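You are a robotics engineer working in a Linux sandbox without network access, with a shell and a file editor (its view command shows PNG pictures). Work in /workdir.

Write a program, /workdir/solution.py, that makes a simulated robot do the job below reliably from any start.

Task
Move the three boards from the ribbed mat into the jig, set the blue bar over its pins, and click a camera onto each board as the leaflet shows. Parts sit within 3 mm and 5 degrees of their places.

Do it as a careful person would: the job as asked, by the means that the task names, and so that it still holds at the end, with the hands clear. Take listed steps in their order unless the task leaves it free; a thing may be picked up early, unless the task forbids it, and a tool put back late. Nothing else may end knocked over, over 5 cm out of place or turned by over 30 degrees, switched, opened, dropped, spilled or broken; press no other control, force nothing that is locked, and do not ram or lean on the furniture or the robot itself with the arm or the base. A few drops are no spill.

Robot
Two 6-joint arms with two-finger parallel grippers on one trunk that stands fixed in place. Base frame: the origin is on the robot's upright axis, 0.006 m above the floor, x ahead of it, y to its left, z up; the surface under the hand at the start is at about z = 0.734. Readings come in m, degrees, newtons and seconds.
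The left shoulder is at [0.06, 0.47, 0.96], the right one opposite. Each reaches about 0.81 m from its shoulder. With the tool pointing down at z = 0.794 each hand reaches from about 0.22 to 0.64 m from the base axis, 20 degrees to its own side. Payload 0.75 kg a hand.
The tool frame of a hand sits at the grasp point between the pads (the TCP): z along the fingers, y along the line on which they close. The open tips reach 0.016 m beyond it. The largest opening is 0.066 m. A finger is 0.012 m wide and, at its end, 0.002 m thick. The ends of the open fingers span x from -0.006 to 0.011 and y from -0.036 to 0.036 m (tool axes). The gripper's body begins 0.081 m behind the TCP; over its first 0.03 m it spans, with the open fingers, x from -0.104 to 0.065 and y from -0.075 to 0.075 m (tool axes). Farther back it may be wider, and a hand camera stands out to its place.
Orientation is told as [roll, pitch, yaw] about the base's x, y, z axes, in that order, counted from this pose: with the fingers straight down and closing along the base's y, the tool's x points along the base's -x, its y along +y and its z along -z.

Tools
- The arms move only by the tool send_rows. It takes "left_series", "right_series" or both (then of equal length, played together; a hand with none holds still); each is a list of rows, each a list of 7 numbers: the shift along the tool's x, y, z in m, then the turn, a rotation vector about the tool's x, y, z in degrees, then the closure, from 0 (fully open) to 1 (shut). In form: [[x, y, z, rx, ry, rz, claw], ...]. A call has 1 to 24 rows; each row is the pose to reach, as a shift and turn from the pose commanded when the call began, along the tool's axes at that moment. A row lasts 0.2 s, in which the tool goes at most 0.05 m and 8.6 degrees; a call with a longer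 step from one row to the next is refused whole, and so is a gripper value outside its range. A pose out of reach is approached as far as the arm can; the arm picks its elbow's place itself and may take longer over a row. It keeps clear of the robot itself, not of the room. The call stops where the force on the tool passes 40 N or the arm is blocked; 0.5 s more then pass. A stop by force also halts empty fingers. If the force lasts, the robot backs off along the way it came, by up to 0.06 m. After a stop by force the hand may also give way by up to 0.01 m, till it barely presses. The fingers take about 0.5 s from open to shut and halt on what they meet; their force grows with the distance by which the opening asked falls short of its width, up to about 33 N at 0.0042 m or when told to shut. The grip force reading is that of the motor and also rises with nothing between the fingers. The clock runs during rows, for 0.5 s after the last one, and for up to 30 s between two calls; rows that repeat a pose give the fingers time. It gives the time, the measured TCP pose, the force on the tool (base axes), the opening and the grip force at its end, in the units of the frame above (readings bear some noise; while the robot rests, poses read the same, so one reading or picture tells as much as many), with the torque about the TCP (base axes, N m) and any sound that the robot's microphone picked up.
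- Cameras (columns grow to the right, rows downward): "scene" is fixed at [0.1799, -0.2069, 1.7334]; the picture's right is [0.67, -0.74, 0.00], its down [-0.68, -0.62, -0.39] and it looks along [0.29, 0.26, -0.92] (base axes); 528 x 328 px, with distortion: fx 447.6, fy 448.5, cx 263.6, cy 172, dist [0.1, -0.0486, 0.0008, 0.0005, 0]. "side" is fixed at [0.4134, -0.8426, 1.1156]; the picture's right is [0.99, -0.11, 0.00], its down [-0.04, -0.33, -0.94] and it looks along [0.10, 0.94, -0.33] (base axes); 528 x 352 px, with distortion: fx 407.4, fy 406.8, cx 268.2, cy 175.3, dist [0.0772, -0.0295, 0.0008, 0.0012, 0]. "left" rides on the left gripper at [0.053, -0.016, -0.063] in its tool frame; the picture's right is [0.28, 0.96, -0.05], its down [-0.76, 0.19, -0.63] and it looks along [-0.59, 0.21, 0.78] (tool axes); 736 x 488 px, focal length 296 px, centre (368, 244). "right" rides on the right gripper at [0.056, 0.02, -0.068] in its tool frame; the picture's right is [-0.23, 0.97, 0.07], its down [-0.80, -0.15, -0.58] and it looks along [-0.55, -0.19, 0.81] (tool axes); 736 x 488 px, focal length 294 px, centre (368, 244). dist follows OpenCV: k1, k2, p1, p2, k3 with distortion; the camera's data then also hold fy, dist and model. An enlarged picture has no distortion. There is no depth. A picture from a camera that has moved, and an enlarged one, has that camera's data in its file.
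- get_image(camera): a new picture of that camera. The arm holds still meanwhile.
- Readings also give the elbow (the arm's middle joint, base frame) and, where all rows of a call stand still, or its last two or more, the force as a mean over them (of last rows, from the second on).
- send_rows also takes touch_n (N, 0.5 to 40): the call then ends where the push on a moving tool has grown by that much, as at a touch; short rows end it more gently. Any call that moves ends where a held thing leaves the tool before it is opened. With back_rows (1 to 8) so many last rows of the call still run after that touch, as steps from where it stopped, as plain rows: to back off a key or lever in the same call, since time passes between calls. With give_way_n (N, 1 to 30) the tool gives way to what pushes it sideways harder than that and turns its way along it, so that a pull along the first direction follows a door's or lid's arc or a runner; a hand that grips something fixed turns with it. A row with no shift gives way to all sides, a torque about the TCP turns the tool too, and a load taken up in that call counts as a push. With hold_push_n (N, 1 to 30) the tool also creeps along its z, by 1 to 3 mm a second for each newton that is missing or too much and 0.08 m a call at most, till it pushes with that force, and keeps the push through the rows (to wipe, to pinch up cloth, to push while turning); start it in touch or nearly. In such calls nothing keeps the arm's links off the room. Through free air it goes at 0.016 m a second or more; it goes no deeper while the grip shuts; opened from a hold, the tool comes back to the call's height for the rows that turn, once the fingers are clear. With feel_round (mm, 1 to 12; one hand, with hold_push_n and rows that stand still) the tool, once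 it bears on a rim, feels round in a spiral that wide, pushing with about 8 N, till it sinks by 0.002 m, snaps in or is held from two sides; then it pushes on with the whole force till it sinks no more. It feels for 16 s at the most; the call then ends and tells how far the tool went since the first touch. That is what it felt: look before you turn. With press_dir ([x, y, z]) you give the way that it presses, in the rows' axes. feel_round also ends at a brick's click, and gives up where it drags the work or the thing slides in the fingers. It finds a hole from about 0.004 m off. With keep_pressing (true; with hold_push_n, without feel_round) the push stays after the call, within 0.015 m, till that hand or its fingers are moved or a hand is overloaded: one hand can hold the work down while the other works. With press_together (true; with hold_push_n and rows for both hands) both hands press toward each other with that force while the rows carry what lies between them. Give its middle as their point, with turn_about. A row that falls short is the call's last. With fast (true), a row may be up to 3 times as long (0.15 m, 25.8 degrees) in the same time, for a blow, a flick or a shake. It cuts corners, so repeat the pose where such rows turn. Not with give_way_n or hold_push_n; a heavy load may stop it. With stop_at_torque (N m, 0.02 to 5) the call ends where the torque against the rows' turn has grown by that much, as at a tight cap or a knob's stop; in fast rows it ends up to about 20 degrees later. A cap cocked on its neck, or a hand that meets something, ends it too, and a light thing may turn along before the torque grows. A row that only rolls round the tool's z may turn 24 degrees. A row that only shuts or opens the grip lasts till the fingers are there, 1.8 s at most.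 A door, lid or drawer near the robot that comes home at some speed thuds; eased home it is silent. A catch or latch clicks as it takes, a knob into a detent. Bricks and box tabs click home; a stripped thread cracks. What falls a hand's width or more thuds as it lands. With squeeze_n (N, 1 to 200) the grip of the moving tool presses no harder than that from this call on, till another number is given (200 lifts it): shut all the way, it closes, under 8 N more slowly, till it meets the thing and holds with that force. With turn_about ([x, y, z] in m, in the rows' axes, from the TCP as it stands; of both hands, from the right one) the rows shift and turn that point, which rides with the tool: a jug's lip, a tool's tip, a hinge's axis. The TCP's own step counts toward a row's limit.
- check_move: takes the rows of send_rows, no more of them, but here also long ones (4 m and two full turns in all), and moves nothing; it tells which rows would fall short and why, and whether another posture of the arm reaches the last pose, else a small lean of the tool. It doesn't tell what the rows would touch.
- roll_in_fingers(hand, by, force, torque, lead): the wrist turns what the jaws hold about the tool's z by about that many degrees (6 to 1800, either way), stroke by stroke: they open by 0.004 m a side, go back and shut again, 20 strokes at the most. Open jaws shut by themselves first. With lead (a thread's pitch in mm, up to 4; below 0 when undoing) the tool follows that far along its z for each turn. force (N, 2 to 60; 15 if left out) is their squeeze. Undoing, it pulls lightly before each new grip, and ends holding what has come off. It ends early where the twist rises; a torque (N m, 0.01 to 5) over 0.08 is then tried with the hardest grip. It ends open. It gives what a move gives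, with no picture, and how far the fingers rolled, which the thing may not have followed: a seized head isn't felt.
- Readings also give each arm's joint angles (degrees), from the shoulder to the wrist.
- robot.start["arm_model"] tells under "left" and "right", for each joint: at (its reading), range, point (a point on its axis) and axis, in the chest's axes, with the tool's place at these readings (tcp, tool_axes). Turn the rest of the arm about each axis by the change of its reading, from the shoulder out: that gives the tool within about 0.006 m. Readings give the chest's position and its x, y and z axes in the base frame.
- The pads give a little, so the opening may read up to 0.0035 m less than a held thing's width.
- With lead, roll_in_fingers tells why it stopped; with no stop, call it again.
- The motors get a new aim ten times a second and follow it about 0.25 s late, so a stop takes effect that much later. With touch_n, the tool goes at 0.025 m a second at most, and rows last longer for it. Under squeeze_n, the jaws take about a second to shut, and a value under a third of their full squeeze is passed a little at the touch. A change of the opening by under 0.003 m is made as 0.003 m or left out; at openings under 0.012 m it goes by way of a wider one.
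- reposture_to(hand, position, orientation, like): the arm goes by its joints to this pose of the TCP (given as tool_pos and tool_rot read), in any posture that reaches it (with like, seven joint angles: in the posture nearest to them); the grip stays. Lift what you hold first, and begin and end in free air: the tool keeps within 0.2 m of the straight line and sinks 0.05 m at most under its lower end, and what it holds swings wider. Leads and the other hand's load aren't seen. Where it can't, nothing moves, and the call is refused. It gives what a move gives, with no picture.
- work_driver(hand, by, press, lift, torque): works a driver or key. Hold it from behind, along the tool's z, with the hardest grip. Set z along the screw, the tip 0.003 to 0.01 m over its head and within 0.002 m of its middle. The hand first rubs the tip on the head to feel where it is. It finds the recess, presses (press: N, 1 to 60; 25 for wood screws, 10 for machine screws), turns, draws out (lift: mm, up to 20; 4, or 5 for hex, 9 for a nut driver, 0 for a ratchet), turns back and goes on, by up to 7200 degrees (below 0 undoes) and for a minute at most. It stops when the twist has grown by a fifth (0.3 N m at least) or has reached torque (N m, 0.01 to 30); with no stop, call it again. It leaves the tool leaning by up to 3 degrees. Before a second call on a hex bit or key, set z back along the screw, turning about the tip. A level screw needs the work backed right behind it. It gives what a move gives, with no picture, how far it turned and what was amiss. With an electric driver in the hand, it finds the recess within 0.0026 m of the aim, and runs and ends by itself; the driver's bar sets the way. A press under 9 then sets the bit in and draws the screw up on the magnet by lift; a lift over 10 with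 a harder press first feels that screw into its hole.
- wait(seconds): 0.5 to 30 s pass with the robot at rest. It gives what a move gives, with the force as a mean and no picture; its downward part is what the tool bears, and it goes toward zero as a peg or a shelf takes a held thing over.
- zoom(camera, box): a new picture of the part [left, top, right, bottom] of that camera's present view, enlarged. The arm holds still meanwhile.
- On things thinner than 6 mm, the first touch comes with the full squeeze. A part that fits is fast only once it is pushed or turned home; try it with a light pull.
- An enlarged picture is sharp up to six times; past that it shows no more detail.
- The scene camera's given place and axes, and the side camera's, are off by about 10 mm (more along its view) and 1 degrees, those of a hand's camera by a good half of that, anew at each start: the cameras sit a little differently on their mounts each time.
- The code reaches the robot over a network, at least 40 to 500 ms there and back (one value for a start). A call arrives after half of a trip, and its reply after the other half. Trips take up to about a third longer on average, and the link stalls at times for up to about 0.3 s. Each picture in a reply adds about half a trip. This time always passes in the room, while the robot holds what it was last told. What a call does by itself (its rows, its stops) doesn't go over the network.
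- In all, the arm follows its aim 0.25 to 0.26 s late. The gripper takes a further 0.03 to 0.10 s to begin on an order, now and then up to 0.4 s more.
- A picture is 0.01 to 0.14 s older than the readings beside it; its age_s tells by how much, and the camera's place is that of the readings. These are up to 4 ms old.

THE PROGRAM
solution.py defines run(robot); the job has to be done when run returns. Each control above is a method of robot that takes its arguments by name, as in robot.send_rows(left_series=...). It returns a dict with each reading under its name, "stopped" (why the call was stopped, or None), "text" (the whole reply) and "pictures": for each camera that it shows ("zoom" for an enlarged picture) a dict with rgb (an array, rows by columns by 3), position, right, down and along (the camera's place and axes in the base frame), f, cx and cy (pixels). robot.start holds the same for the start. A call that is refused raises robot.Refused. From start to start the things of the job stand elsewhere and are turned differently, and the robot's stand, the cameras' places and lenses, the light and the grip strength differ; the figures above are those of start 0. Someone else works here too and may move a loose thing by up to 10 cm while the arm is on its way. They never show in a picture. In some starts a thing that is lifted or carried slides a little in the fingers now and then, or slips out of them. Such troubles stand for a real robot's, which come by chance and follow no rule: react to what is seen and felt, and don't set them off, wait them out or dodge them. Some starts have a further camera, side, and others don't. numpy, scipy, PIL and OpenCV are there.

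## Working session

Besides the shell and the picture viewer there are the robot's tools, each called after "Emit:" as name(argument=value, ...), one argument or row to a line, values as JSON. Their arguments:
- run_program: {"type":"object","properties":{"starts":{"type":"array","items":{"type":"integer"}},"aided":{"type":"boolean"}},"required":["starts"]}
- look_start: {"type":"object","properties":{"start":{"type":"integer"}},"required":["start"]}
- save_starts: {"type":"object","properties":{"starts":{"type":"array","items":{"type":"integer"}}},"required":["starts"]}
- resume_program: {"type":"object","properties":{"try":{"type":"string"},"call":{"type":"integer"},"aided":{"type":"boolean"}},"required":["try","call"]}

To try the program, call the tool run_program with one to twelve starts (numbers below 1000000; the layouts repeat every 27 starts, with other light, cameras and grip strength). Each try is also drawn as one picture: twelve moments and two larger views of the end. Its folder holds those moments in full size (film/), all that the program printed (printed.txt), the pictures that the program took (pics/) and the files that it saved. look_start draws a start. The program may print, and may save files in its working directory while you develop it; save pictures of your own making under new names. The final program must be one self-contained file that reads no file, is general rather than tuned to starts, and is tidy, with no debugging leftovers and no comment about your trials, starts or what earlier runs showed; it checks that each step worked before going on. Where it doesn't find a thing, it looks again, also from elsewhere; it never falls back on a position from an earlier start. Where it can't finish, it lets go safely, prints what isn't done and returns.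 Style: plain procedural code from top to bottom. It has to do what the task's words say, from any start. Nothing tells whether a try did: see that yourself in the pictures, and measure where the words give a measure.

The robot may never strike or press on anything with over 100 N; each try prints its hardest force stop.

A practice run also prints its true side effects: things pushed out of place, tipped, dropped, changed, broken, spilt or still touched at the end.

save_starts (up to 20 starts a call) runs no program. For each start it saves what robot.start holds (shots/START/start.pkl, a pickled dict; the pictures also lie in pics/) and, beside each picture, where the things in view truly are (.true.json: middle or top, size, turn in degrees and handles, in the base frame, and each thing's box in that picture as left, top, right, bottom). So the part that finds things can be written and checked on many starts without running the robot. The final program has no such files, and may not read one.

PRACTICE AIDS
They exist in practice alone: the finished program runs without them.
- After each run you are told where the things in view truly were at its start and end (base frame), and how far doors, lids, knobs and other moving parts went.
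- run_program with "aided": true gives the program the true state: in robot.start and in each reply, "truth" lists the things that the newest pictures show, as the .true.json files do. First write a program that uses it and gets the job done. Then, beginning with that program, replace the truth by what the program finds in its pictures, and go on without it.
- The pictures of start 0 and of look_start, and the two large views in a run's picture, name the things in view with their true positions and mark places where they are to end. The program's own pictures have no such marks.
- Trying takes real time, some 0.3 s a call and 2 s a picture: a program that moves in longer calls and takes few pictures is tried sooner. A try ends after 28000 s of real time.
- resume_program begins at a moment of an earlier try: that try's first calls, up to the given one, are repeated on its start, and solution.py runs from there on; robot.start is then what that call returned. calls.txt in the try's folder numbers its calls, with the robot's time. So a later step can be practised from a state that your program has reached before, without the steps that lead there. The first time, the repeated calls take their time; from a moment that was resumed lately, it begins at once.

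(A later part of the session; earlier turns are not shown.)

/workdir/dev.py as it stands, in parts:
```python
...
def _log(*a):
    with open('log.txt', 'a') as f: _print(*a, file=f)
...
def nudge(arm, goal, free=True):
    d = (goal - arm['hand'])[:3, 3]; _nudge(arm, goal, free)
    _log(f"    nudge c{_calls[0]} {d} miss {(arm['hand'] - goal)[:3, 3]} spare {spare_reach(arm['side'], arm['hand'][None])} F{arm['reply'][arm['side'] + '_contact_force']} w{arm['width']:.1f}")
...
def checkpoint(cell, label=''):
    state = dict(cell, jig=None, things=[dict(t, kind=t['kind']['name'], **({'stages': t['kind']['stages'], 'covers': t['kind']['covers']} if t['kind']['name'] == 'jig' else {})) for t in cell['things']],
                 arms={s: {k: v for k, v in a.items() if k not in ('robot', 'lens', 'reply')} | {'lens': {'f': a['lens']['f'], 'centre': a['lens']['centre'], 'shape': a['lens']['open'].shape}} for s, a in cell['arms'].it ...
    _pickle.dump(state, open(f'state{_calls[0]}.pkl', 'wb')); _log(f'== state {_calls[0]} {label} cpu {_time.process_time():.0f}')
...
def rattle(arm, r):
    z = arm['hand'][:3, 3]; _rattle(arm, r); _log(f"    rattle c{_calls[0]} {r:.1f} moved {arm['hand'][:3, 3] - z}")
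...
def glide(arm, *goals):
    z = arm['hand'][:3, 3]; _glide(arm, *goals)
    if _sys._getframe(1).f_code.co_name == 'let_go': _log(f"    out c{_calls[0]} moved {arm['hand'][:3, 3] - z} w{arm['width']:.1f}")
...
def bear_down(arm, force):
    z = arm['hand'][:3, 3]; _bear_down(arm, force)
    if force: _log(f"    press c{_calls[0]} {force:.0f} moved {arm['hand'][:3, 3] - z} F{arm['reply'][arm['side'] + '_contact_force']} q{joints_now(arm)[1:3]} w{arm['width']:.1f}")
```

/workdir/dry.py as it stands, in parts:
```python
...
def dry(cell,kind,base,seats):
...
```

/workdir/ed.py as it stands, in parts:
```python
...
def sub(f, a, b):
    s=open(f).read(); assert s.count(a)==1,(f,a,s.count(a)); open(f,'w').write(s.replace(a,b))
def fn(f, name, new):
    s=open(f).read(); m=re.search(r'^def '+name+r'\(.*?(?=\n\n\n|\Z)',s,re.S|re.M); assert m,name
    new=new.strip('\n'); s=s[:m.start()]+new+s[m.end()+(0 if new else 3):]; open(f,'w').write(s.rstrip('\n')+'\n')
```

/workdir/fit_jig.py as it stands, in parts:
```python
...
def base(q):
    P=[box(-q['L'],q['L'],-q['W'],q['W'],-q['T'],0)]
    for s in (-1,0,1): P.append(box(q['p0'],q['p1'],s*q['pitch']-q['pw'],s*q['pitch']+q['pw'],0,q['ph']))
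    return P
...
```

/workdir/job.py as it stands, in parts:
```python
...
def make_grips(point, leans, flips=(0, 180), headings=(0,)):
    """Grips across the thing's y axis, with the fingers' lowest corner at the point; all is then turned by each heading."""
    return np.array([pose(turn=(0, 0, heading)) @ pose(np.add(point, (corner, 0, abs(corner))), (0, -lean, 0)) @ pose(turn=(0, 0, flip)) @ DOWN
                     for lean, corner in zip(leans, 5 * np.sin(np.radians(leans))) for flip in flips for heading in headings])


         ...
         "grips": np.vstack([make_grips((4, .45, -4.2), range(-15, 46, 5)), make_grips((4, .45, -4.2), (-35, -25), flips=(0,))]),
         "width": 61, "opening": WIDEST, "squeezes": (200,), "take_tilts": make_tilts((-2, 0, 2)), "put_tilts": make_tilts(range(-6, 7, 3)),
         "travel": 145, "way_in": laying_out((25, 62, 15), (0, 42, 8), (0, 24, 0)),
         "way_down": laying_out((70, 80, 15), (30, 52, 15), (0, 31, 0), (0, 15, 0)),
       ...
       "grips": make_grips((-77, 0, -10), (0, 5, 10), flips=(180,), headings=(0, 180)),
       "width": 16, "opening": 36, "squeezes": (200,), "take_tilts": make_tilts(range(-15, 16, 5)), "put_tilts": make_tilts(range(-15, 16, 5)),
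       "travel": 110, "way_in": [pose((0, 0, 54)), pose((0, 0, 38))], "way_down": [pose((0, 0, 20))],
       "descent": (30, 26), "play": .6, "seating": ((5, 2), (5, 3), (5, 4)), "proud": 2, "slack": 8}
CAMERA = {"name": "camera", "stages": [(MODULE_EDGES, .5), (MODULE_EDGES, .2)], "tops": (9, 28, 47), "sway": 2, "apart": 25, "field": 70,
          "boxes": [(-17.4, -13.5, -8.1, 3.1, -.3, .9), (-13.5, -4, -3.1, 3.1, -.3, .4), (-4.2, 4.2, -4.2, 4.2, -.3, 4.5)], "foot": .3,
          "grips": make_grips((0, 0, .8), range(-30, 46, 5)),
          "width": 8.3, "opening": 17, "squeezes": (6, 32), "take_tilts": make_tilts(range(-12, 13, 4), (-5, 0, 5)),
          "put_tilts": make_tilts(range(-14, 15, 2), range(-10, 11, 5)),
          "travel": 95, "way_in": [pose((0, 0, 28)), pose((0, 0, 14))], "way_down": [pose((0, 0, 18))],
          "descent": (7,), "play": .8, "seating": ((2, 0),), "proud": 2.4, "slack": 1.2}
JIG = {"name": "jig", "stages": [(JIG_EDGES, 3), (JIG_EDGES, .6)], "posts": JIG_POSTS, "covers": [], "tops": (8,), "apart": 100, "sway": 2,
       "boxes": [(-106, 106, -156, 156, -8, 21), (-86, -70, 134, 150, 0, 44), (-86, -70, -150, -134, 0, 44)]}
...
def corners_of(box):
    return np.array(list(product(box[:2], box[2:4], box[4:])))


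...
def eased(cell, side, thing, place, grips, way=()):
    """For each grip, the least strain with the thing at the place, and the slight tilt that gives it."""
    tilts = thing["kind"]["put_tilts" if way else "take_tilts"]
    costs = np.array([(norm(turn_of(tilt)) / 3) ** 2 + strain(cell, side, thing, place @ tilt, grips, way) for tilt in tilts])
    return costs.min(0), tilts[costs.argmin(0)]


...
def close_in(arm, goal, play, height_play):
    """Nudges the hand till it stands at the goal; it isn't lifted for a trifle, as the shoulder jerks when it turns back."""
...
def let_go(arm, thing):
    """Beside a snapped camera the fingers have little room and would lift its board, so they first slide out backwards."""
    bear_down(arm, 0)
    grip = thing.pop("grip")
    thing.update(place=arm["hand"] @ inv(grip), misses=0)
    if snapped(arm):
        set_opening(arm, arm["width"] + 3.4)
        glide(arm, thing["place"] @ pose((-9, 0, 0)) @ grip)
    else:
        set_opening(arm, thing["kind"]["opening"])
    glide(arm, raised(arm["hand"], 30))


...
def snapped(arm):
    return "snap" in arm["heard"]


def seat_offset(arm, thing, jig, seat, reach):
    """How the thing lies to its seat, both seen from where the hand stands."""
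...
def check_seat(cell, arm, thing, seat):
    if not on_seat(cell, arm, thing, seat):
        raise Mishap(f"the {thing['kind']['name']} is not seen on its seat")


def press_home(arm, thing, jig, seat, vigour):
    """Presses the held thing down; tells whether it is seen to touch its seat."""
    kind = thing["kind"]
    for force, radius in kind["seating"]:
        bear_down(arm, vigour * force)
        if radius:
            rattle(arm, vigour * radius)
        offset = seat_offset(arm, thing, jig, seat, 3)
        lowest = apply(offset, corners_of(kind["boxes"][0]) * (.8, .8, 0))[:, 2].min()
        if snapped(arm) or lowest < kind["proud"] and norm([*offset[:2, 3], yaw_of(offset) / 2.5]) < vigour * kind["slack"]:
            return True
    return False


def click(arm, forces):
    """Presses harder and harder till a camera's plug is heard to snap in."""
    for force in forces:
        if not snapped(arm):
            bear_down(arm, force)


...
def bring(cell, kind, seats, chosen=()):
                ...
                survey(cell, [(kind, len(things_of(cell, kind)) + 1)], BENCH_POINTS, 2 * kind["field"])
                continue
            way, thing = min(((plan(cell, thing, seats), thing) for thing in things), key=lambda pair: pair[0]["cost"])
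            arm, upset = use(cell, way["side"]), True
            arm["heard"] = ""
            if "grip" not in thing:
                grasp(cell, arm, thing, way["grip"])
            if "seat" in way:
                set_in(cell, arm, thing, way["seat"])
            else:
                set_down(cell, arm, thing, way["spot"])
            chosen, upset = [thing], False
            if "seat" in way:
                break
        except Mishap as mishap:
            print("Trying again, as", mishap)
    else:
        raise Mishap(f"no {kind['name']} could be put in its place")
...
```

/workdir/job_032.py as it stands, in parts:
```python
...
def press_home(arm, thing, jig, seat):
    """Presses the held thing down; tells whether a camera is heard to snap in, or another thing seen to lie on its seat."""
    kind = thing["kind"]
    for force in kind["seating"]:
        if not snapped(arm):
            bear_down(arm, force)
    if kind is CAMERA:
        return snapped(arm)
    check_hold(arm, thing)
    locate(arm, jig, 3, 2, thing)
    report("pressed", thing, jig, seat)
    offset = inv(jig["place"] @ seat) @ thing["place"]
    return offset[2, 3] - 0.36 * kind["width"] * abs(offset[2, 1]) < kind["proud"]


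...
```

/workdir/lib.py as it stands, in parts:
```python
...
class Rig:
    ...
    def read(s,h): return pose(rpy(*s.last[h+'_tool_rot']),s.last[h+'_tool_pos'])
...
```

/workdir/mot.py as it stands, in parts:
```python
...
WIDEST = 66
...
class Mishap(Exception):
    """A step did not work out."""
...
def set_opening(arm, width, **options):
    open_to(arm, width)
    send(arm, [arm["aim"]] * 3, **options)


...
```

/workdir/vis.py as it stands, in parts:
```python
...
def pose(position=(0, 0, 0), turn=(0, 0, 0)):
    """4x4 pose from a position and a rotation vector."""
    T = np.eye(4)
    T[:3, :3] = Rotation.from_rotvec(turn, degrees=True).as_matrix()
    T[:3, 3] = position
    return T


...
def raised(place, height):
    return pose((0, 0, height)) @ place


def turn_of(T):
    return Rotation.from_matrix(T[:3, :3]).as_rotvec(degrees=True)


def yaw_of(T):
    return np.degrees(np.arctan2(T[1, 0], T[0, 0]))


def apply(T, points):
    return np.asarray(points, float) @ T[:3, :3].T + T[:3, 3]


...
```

```bash
cd /workdir && cat dev.py build.py ed.py kp.sh lg.sh dry.py; cat x.py
```

```text
# ======== development hooks
import sys as _sys, pickle as _pickle, os as _os, traceback as _tb, time as _time
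np.set_printoptions(suppress=True, precision=1, linewidth=200)
_n = [0]; _calls = [0]; _os.makedirs('ov', exist_ok=True)
_home_in = home_in
def _draw(view, shape, place, reach):
    im = np.clip(view['rgb'], 0, 255).astype(np.uint8); im[view['open'] == 0] = im[view['open'] == 0] // 2 + np.uint8((40, 0, 0))
    pts, edge, across, found = match_edges(view, shape, place, reach)
    if len(pts):
        at = pixels(view, apply(inv(view['pose']) @ place, pts)); good = found & (abs(((at - edge) * across).sum(1)) < 1.3)
        for (x, y), g in zip(at, good): cv2.circle(im, (int(round(x * 8)), int(round(y * 8))), 10, (0, 255, 0) if g else (255, 0, 255), -1, 16, 3)
    return im
def home_in(view, kind, guess, reach, twist):
    stages = kind['stages']; place, share = _home_in(view, kind, guess, reach, twist); _n[0] += 1; d = inv(guess[0]) @ place
    f = _sys._getframe(); names = []
    while f: names.append(f.f_code.co_name); f = f.f_back
    who = '<'.join([x for x in names[1:7] if x not in ('sight', 'locate', 'run', '_run', 'bring', 'seat_offset', 'check_seat')][:1])
    _log(f"  #{_n[0]} c{_calls[0]} {kind['name']} {who} r{reach} q{share:.2f} d{d[:3, 3]} {turn_of(d)}")
    cv2.imwrite(f'ov/{_n[0]}.jpg', _draw(view, shape_from(apply(inv(place), view['pose'][:3, 3]), stages[-1][0], kind), place, stages[-1][1])[..., ::-1])
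    _pickle.dump((dict(view, rgb=cv2.imencode('.png', np.clip(view['rgb'] + .5, 0, 255).astype(np.uint8))[1], open=cv2.imencode('.png', view['open'])[1]), kind if kind['name'] == 'jig' else kind['name'], guess, reach, twist, None, place, share), open(f'ov/{_n[0]}.pkl', 'wb'))
    return place, share
def _log(*a):
    with open('log.txt', 'a') as f: _print(*a, file=f)
_print = print
def print(*a):
    _log(*a)
    if isinstance(a[0], str) and a[0][:1].isupper(): _print(f'c{_calls[0]}', ' '.join(map(str, a)).replace('Trying again, as ', '').replace('arm was stopped: stopped in ', '').replace('; the commanded pose is now the measured one', '')[:100])
_drive = drive; _moves = []
def drive(arm, angles, step, free=True):
    m = dict(side=arm['side'], q0=joints_now(arm), want=np.array(angles), step=step, free=free, aim0=arm['aim'], trim=arm['trim'].copy(), hold='grip' in str([t.keys() for t in _cell.get('things', [])]))
    _drive(arm, angles, step, free); m.update(q1=joints_now(arm), aim1=arm['aim']); _moves.append(m); _pickle.dump(_moves, open('moves.pkl', 'wb'))
_cell = {}
_set_up = set_up
def set_up(cell):
    global _cell
    _cell = cell; _set_up(cell)
_nudge = nudge
def nudge(arm, goal, free=True):
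    d = (goal - arm['hand'])[:3, 3]; _nudge(arm, goal, free)
    _log(f"    nudge c{_calls[0]} {d} miss {(arm['hand'] - goal)[:3, 3]} spare {spare_reach(arm['side'], arm['hand'][None])} F{arm['reply'][arm['side'] + '_contact_force']} w{arm['width']:.1f}")
class _Robot:
    def __init__(s, r): s.r = r; s.start = r.start; s.Refused = r.Refused
    def __getattr__(s, k):
        def call(**kw):
            _calls[0] += 1; rep = getattr(s.r, k)(**kw)
            extra = [l for l in rep['text'].split('\n') if any(w in l.lower() for w in ('sound', 'heard', 'click', 'thud'))]
            if extra or rep.get('stopped'): _log('    !!', _calls[0], extra, rep.get('stopped'))
            return rep
        return call
KINDS = {k['name']: k for k in (BOARD, BAR, CAMERA, JIG, REST)}
def checkpoint(cell, label=''):
    state = dict(cell, jig=None, things=[dict(t, kind=t['kind']['name'], **({'stages': t['kind']['stages'], 'covers': t['kind']['covers']} if t['kind']['name'] == 'jig' else {})) for t in cell['things']],
                 arms={s: {k: v for k, v in a.items() if k not in ('robot', 'lens', 'reply')} | {'lens': {'f': a['lens']['f'], 'centre': a['lens']['centre'], 'shape': a['lens']['open'].shape}} for s, a in cell['arms'].items()})
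    _pickle.dump(state, open(f'state{_calls[0]}.pkl', 'wb')); _log(f'== state {_calls[0]} {label} cpu {_time.process_time():.0f}')
def restore(robot):
    global _cell
    import base64
    cell = _cell = _pickle.loads(base64.b64decode(_STATE)); _calls[0] = _CALL
    for t in cell['things']: t['kind'] = dict(JIG, stages=t.pop('stages'), covers=t.pop('covers')) if 'stages' in t else KINDS[t['kind']]
    for a in cell['arms'].values():
        a['robot'] = robot; a['lens']['open'] = np.ones(a['lens']['shape'], np.uint8)
    cell['jig'] = things_of(cell, JIG)[0]
    reply = robot.wait(seconds=0.5)
    for a in cell['arms'].values(): note(a, reply)
    return cell
_bring = bring
def bring(cell, kind, *a):
    checkpoint(cell, kind['name']); return _bring(cell, kind, *a)
_set_in = set_in
def set_in(cell, *a):
    checkpoint(cell, 'set_in'); return _set_in(cell, *a)
_run = run
def run(robot):
    t = _time.time()
    try: _run(_Robot(robot))
    except Exception: _log(_tb.format_exc()); _print(_tb.format_exc()[-300:])
    _print('real', round(_time.time() - t), 'cpu', round(_time.process_time()))
_s = [0]
def snap(arm, cam='side', size=110, dz=-20):
    r = arm['robot']; p = r.start['pictures'].get(cam) or r.start['pictures']['scene']; cam = cam if cam in r.start['pictures'] else 'scene'
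    v = make_view(p); loc = apply(inv(v['pose']), arm['hand'][:3, 3] + (0, 0, dz)); u = pixels(v, loc); h, w = p['rgb'].shape[:2]
    e = np.array([1, h / w]) * max(size * v['f'] / loc[2], w / 12); c = np.clip(u - e, 0, np.array([w, h]) - 2 * e)
    im = r.zoom(camera=cam, box=[*c.tolist(), *(c + 2 * e).tolist()])['pictures']['zoom']['rgb']; _s[0] += 1
    cv2.imwrite(f'ov/{1000 + _s[0]}.jpg', im[..., ::-1]); _log(f'  snap {1000 + _s[0]}')
TRIES = 12
_seat_offset = seat_offset
def seat_offset(arm, thing, *a):
    d = _seat_offset(arm, thing, *a); _log(_sys._getframe(1).f_code.co_name if 'grip' in thing else 'check', thing['kind']['name'], d[:3, 3], turn_of(d)); return d
_rattle = rattle
def rattle(arm, r):
    z = arm['hand'][:3, 3]; _rattle(arm, r); _log(f"    rattle c{_calls[0]} {r:.1f} moved {arm['hand'][:3, 3] - z}")
_fit = fit
def fit(sights, *a):
    r = _fit(sights, *a)
    if len(sights) == 2: _log(f'calibrate q{r[1]:.2f}')
    return r
_glide = glide
def glide(arm, *goals):
    z = arm['hand'][:3, 3]; _glide(arm, *goals)
    if _sys._getframe(1).f_code.co_name == 'let_go': _log(f"    out c{_calls[0]} moved {arm['hand'][:3, 3] - z} w{arm['width']:.1f}")
_plan = plan
def plan(cell, thing, seats):
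    way = _plan(cell, thing, seats); g = way['grip']
    _log('plan', thing['kind']['name'], thing['place'][:3, 3], f"cost {way['cost']:.1f}", way['side'], f"lean {np.degrees(np.arctan2(g[0, 2], -g[2, 2])):.0f}", 'flip' if g[0, 0] > 0 else 'normal', ('spot', way['spot'][:3, 3].round().tolist(), round(yaw_of(way['spot']))) if 'spot' in way else '')
    return way
_bear_down = bear_down
def bear_down(arm, force):
    z = arm['hand'][:3, 3]; _bear_down(arm, force)
    if force: _log(f"    press c{_calls[0]} {force:.0f} moved {arm['hand'][:3, 3] - z} F{arm['reply'][arm['side'] + '_contact_force']} q{joints_now(arm)[1:3]} w{arm['width']:.1f}")
import sys,base64,re
src=open('vis.py').read()+'\n\n'+open('mot.py').read().replace('from vis import *\n\n','')+'\n\n'+open('job.py').read().replace('from mot import *\n\n','')
for extra in sys.argv[1:]:
    if extra.endswith('.pkl'): src+=f"\n_STATE = {base64.b64encode(open(extra,'rb').read())!r}\n_CALL = {re.findall('[0-9]+',extra)[-1]}\n"
    else: src+=open(extra).read()
open('solution.py','w').write(src); compile(src,'solution.py','exec'); print(len(src.split('\n')),'lines')
import re
def sub(f, a, b):
    s=open(f).read(); assert s.count(a)==1,(f,a,s.count(a)); open(f,'w').write(s.replace(a,b))
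def fn(f, name, new):
    s=open(f).read(); m=re.search(r'^def '+name+r'\(.*?(?=\n\n\n|\Z)',s,re.S|re.M); assert m,name
    new=new.strip('\n'); s=s[:m.start()]+new+s[m.end()+(0 if new else 3):]; open(f,'w').write(s.rstrip('\n')+'\n')
for r in runs/$1_*; do mkdir -p keep/$(basename $r); cp -r $r/ov $r/log.txt $r/*.pkl keep/$(basename $r)/; done
# lg.sh RUN from to : log lines between calls
awk -v a=$2 -v b=$3 '{if (match($0,/ c[0-9]+ /)) c=substr($0,RSTART+2,RLENGTH-3)+0} c>=a && c<=b' keep/$1/log.txt | sed 's/spare /s/; s/; the commanded.*//; s/  */ /g; s/\[ /[/g; s/ \]/]/g' | cut -c1-125
from job import *
from stats import truth
import pickle,sys
np.set_printoptions(suppress=True,precision=0,linewidth=200)
J=pickle.load(open('jigs.pkl','rb'))
def make(i):
    T=truth(i); x,y,yaw,z=J[i]; b=z*1000
    f=lambda n:[t for t in T if n in t['name']]
    P=lambda t,z,off=0:pose((t['centre'][0]*1000,t['centre'][1]*1000,z),(0,0,t['yaw']+off))
    things=[{'kind':JIG,'place':pose((x*1000,y*1000,b+8),(0,0,yaw))}]
    for t in f('terminal board'):
        p=P(t,b+24,90); pr=[np.array(r['centre'][:2])*1000 for r in f('printer')]
        if min(norm(apply(p,(95,0,0))[:2]-q) for q in pr)>min(norm(apply(p,(-95,0,0))[:2]-q) for q in pr): p=P(t,b+24,-90)
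        things.append({'kind':BOARD,'place':p})
    things+=[{'kind':BAR,'place':P(t,b+17)} for t in f('hold-down')]
    mods=[{'kind':CAMERA,'place':P(t,b+15,90)@pose((6.6,0,0))} for t in f('scanner camera')]
    r=f('module rest'); things.append({'kind':REST,'place':P(r[0],b+15) if r else pose((*np.mean([m['place'][:2,3] for m in mods],0),b+15))})
    things+=mods
    cell={'jig':things[0],'things':things,'bench':b,'fixed':[PLATFORM]}
    cell["floor"] = (np.eye(4), (-2000, 2000, -2000, 2000, 0, b))
    cell["fixed"] += [cell["floor"], (things[0]["place"], BEHIND_JIG)]+[(pose((a,0,0))@t["place"], MAT_UNDER_BOARD) for t in things_of(cell, BOARD) for a in (0,60)]
    return cell
def dry(cell,kind,base,seats):
    thing=None; out=''
    for _ in range(4):
        things=[thing] if thing else [t for t in things_of(cell,kind) if 'seat' not in t]
        way,thing=min(((plan(cell,t,[inv(cell['jig']['place'])@base['place']@s for s in seats]),t) for t in things),key=lambda p:p[0]['cost']); g=way['grip']
        out+=f"{way['side'][0].upper()}{np.degrees(np.arctan2(g[0, 2], -g[2, 2])):.0f}{'f' if g[0,0]>0 else 'n'}"
        if 'spot' in way: thing['place']=way['spot']; thing['relays']=thing.get('relays',0)+1; out+=f"({way['spot'][0,3]:.0f},{way['spot'][1,3]:.0f})>"
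        else: thing['place']=base['place']@way['seat']; thing['seat']=way['seat']; return thing,out+f"={way['cost']:.0f}"
    return thing,out+'FAIL'
if __name__=='__main__':
  for i in eval(sys.argv[1]):
    cell=make(i); jig=cell['things'][0]; o=[]; bs=[]
    for seat in IN_SLOT: b,s=dry(cell,BOARD,jig,[seat]); bs.append(b); o.append(s)
    o.append('|'+dry(cell,BAR,jig,ON_PINS)[1]+'|')
    for b in bs: o.append(dry(cell,CAMERA,b,[ON_BOARD])[1])
    print(i,*o,flush=True)

def rel(cell, arm, thing, seat, roll):
    base = cell['jig']['place'] @ seat @ pose((0, 0, 1.5))
    thing['place'] = base; locate(arm, thing, 5, 40, others=[base @ pose(turn=(roll, 0, 0))]); locate(arm, cell['jig'], 3, 2, thing)
    e = inv(cell['jig']['place'] @ seat) @ thing['place']; return f"{e[:3, 3]}{turn_of(e)}".replace('  ', ' ')
def fetch(cell, g):
    arm = cell['arms']['right']; arm['heard'] = ''
    thing = min((t for t in things_of(cell, CAMERA) if 'seat' not in t), key=lambda t: eased(cell, 'right', t, t['place'], g[None])[0][0])
    grasp(cell, arm, thing, g); return thing
def _run(robot):
    cell = restore(robot); jig = cell['jig']
    jig['kind']['covers'][-1] = (jig['kind']['covers'][-1][0], BAR['boxes'][0])
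    seats = [b['seat'] @ ON_BOARD for b in sorted(things_of(cell, BOARD), key=lambda board: -board["seat"][1, 3])]
    thing = [t for t in cell['things'] if 'grip' in t][0]; arm = cell['arms'][thing['side']]
    g = make_grips((0, 0, 1.2), [45], (180,))[0]; CAMERA['take_tilts'] = make_tilts([0])
    for seat, turn in zip(seats, ((6, -9, 2.5), (7.5, -7, 2.5), (-6.5, -7, -2.5))):
        if 'grip' not in thing: thing = fetch(cell, g)
        bring_over(cell, arm, thing, seat); _print('grip', apply(thing['grip'], (-5, 0, 0)))
        way = seat @ pose((0, 0, 0), turn)
        glide(arm, raised(arm['hand'], 10), raised(jig['place'] @ way @ thing['grip'], 20)); _seat_offset(arm, thing, jig, seat, 10)
        close_in(arm, raised(jig['place'] @ way @ thing['grip'], 8), .7, 2); _seat_offset(arm, thing, jig, seat, 3)
        nudge(arm, raised(jig['place'] @ way @ thing['grip'], -.5), free=False)
        for force in (2, 8, 13, 18, 24):
            bear_down(arm, force)
            _print(force, rel(cell, arm, thing, seat, turn[0]), f"z{(inv(jig['place'] @ seat) @ arm['hand'])[2, 3]:.1f} F{arm['reply']['right_contact_force'][2]}", snapped(arm))
            if snapped(arm): break
        let_go(arm, thing); thing['seat'] = seat; set_opening(arm, 66); locate(arm, jig, 12)
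        _print(' ->', rel(cell, arm, thing, seat, 0))
```

```bash
cd /workdir && cp job.py job_051.py && grep -n "squeeze" job_039.py; cat > e1.py <<'EOF'
from ed import *
f='job.py'
fn(f,'make_tilts','''
def make_tilts(rolls, pitches=(0,), yaws=(0,)):
    return np.array([pose(turn=(0, 0, yaw)) @ pose(turn=(roll, pitch, 0)) for roll, pitch, yaw in product(rolls, pitches, yaws)])
''')
sub(f,'''"width": 61, "opening": WIDEST, "squeezes": (200,), "take_tilts": make_tilts((-2, 0, 2)), "put_tilts": make_tilts(range(-6, 7, 3)),
''','''"width": 61, "opening": WIDEST, "release": WIDEST, "squeezes": (200,),
         "take_tilts": make_tilts((-2, 0, 2)), "put_tilts": make_tilts(range(-6, 7, 3)),
''')
sub(f,'''"width": 16, "opening": 36, "squeezes": (200,), "take_tilts": make_tilts(range(-15, 16, 5)), "put_tilts": make_tilts(range(-15, 16, 5)),
''','''"width": 16, "opening": 36, "release": 36, "squeezes": (200,),
       "take_tilts": make_tilts(range(-15, 16, 5)), "put_tilts": make_tilts(range(-15, 16, 5)),
''')
sub(f,'''"width": 8.3, "opening": 17, "squeezes": (6, 32), "take_tilts": make_tilts(range(-12, 13, 4), (-5, 0, 5)),
          "put_tilts": make_tilts(range(-14, 15, 2), range(-10, 11, 5)),
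''','''"width": 8.3, "opening": 17, "release": 15, "squeezes": (32,),
          "take_tilts": make_tilts((-4, 0, 4), (-5, 0, 5), range(-15, 16, 5)),
          "put_tilts": np.vstack([make_tilts(np.linspace(-4.5, 4.5, 7), (-8, -4, 0, 4), (-1.5, 0, 1.5)), make_tilts(range(-14, 15, 2), (-8, -4, 0))]),
''')
sub(f,'''JIG = {"name"''','''CAMERA_ON_BOARD = {**CAMERA, "grips": make_grips((0, 0, 1.4), range(-30, 46, 5)), "opening": 13, "squeezes": (6, 32)}
JIG = {"name"''')
sub(f,'(norm(turn_of(tilt)) / 3) ** 2 + strain','norm(turn_of(tilt) / (3, 6, 2 if way else 6)) ** 2 + strain')
sub(f,'''        set_opening(arm, thing["kind"]["opening"])
    glide(arm, raised(arm["hand"], 30))''','''        set_opening(arm, thing["kind"]["release"])
    glide(arm, raised(arm["hand"], 30))''')
fn(f,'press_home','''
def press_home(arm, thing, jig, seat, vigour):
    """Presses the held thing down; tells whether it is seen to touch its seat."""
    kind = thing["kind"]
    for force, radius in kind["seating"]:
        bear_down(arm, vigour * force)
        if radius:
            rattle(arm, vigour * radius)
        offset = seat_offset(arm, thing, jig, seat, 3)
        lowest = apply(offset, corners_of(kind["boxes"][0]) * (.8, .8, 0))[:, 2].min()
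        if snapped(arm) or lowest < kind["proud"] and max(norm(offset[:2, 3]), abs(yaw_of(offset)) / 2.2) < vigour * kind["slack"]:
            return True
    return False
''')
fn(f,'set_in','''
def hover(arm, thing, jig, seat, goal):
    """Brings the held thing to just above the goal, guided by the hand's camera."""
    kind = thing["kind"]
    for height in kind["descent"]:
        close_in(arm, raised(jig["place"] @ goal @ thing["grip"], height), kind["play"] + (height - kind["descent"][-1]) / 5, 2)
        seat_offset(arm, thing, jig, seat, 2)


def ease_off(arm, thing):
    bear_down(arm, 0)
    glide(arm, raised(arm["hand"], thing["kind"]["descent"][0]))


def land(arm, thing, jig, seat, goal):
    """Sets the held thing on its seat, with more vigour each time that it misses or sticks."""
    for vigour in (1, 1.2, 1.4, 1.6):
        hover(arm, thing, jig, seat, goal)
        nudge(arm, raised(jig["place"] @ goal @ thing["grip"], -0.5), free=False)
        if press_home(arm, thing, jig, seat, vigour):
            return
        ease_off(arm, thing)
    raise Mishap(f"the {thing['kind']['name']} does not go home")


def set_in(cell, arm, thing, seat):
    land(arm, thing, cell["jig"], seat, bring_over(cell, arm, thing, seat))
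    let_go(arm, thing)


def click_on(cell, arm, camera, seat):
    """Presses the held camera into its socket. Fingers that can't stand square to the board lay it there and press it from above."""
    jig, goal = cell["jig"], bring_over(cell, arm, camera, seat)
    camera["kind"] = CAMERA_ON_BOARD
    if abs(turn_of(goal)[0]) < 5:
        land(arm, camera, jig, seat, goal)
        click(arm, (8, 13, 18))
        if snapped(arm):
            return let_go(arm, camera)
        ease_off(arm, camera)
        seat_offset(arm, camera, jig, seat, 4)
    hover(arm, camera, jig, seat, goal)
    close_in(arm, raised(jig["place"] @ goal @ camera["grip"], 4), 0.8, 0.6)
    let_go(arm, camera)
    check_seat(cell, arm, camera, seat)
    tamp(cell, arm, camera)
''')
sub(f,'''                set_in(cell, arm, thing, way["seat"])
''','''                (click_on if kind is CAMERA else set_in)(cell, arm, thing, way["seat"])
                check_seat(cell, arm, thing, way["seat"])
''')
sub('dev.py','_run = run\n','''_click_on = click_on
def click_on(cell, *a):
    checkpoint(cell, 'click_on'); return _click_on(cell, *a)
_tamp = tamp
def tamp(cell, *a):
    checkpoint(cell, 'tamp'); return _tamp(cell, *a)
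_bring_over = bring_over
def bring_over(cell, arm, thing, seat):
    g = _bring_over(cell, arm, thing, seat); _log('tilt', turn_of(inv(seat) @ g), 'gripforce', arm['reply'][arm['side'] + '_grasp_force'], 'corner', min((apply(thing['grip'], (x, 0, 0)) for x in (-5, 5)), key=lambda p: p[2])); return g
_run = run
''')
EOF
python e1.py && python - <<'EOF'
import re
s=open('/workdir/dry.py').read()
s=s.replace("""else: thing['place']=base['place']@way['seat'];""","""else:
            if kind is CAMERA:
                out+=str(turn_of(eased(cell,way['side'],thing,cell['jig']['place']@way['seat'],g[None],kind['way_in'])[1][0]).round(1).tolist()).replace(' ','')
                out+=str(turn_of(eased(cell,way['side'],thing,cell['jig']['place']@way['seat'],g[None])[1][0]).round(0).astype(int).tolist()).replace(' ','')
            thing['place']=cell['jig']['place']@way['seat'];""")
open('/workdir/dry.py','w').write(s)
EOF
cd /workdir; (time python dry.py "(3,13,15,24)") 2>&1 | grep -v '^$\|user\|sys' & (cd /workdir; python dry.py "(26,6,0,4)"); wait
```

```text
24:         "width": 61, "opening": WIDEST, "squeeze": 200, "travel": 145, "descent": (12, 7), "play": .6, "seating": ((7, 2), (7, 4)), "proud": 1.2, "slack": 2, "sway": 2, "tilts": make_tilts(range(-6, 7, 3)),
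30:       "width": 16, "opening": 36, "squeeze": 200, "travel": 110, "descent": (30, 26), "play": .6, "seating": ((5, 2), (5, 3), (5, 4)), "proud": 2, "slack": 2.5, "sway": .05, "tilts": make_tilts(range(-15, 16, 5)),
35:          "width": 8.3, "opening": 17, "squeeze": 32, "travel": 95, "descent": (7,), "play": .8, "seating": ((2, 0),), "proud": 2.4, "slack": 1.2, "sway": 2, "tilts": make_tilts(range(-16, 17, 4), range(-10, 11, 5)),
343:    set_opening(arm, 0, squeeze_n=thing["kind"]["squeeze"])
26 L20f=3 L-0f(310,-50)>R40f=12 L15f(290,-75)>R20f=2 |L10f=2| R-15n(370,-75)>L35f[0.0,0.0,0.0][0,0,0]=3 R45f[4.6,-7.9,1.5][0,-5,10]=21 R25f[0.0,-4.0,0.0][0,-5,0]=5
6 L15f(310,-75)>R15f=1 L-10n(290,25)>R5f=2 L10f(290,25)>R0n=2 |R-5n=1| R25f[0.0,0.0,0.0][0,0,0]=1 R20f[0.0,0.0,0.0][0,0,0]=1 R5n[0.0,-4.0,0.0][0,-5,0]=6
0 L15f(310,100)>R35f=9 L10f(290,50)>R20f=3 L-5n(290,0)>R10f=2 |R10f=1| R45f[3.1,-4.0,1.5][0,-5,5]=11 R45f[0.0,0.0,0.0][0,0,0]=6 R15f[0.0,-4.0,0.0][0,-5,0]=3
3 L20f=4 L20f(270,-100)>R35f=12 L-5f(270,-25)>R15f=2 |R10f=1| R15f(410,-75)>L35f[-1.5,-4.0,0.0][0,0,-5]=4 R45f[4.6,-3.9,1.5][0,-5,10]=17 R30f[0.0,0.0,0.0][0,0,0]=2
13 L15f=2 L35f=11 L10f(330,75)>R20f=3 |R-10n=2| R-15n(370,-50)>L30f[0.0,0.0,0.0][0,0,0]=2 R-15n(390,-75)>L40f[-10.0,-8.0,0.0][-4,-5,-10]=26 R30f[0.0,0.0,0.0][0,0,0]=3
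15 L15f=2 L35f=10 L15f(290,150)>R30f=7 |L10f=1| R15f(410,-50)>L30f[0.0,0.0,0.0][0,0,0]=2 R15f(330,-150)>L45f[-4.6,-7.9,-1.5][0,-5,-10]=19 R10f(310,-300)>R40f[1.5,-4.0,0.0][0,-5,5]=7
24 L15f(290,125)>R35f=13 L-15n(290,50)>R20f=3 L15f(290,25)>R10f=2 |R-10n=1| R45f[4.6,-3.9,1.5][0,-5,10]=17 R30f[0.0,0.0,0.0][0,0,0]=2 R20f[0.0,0.0,0.0][0,0,0]=1
real	4m5.897s
4 L10f=1 L35f=6 L25f(290,-125)>R15f=2 |L10f=1| R15f(390,-25)>L25f[0.0,0.0,0.0][0,0,0]=1 R15f(370,-25)>L40f[-4.6,-3.9,-1.5][0,-5,-10]=10 R20f[1.5,-4.0,0.0][0,-5,0]=3
```

```bash
cd /workdir && python build.py dev.py
```

```text
1313 lines
```

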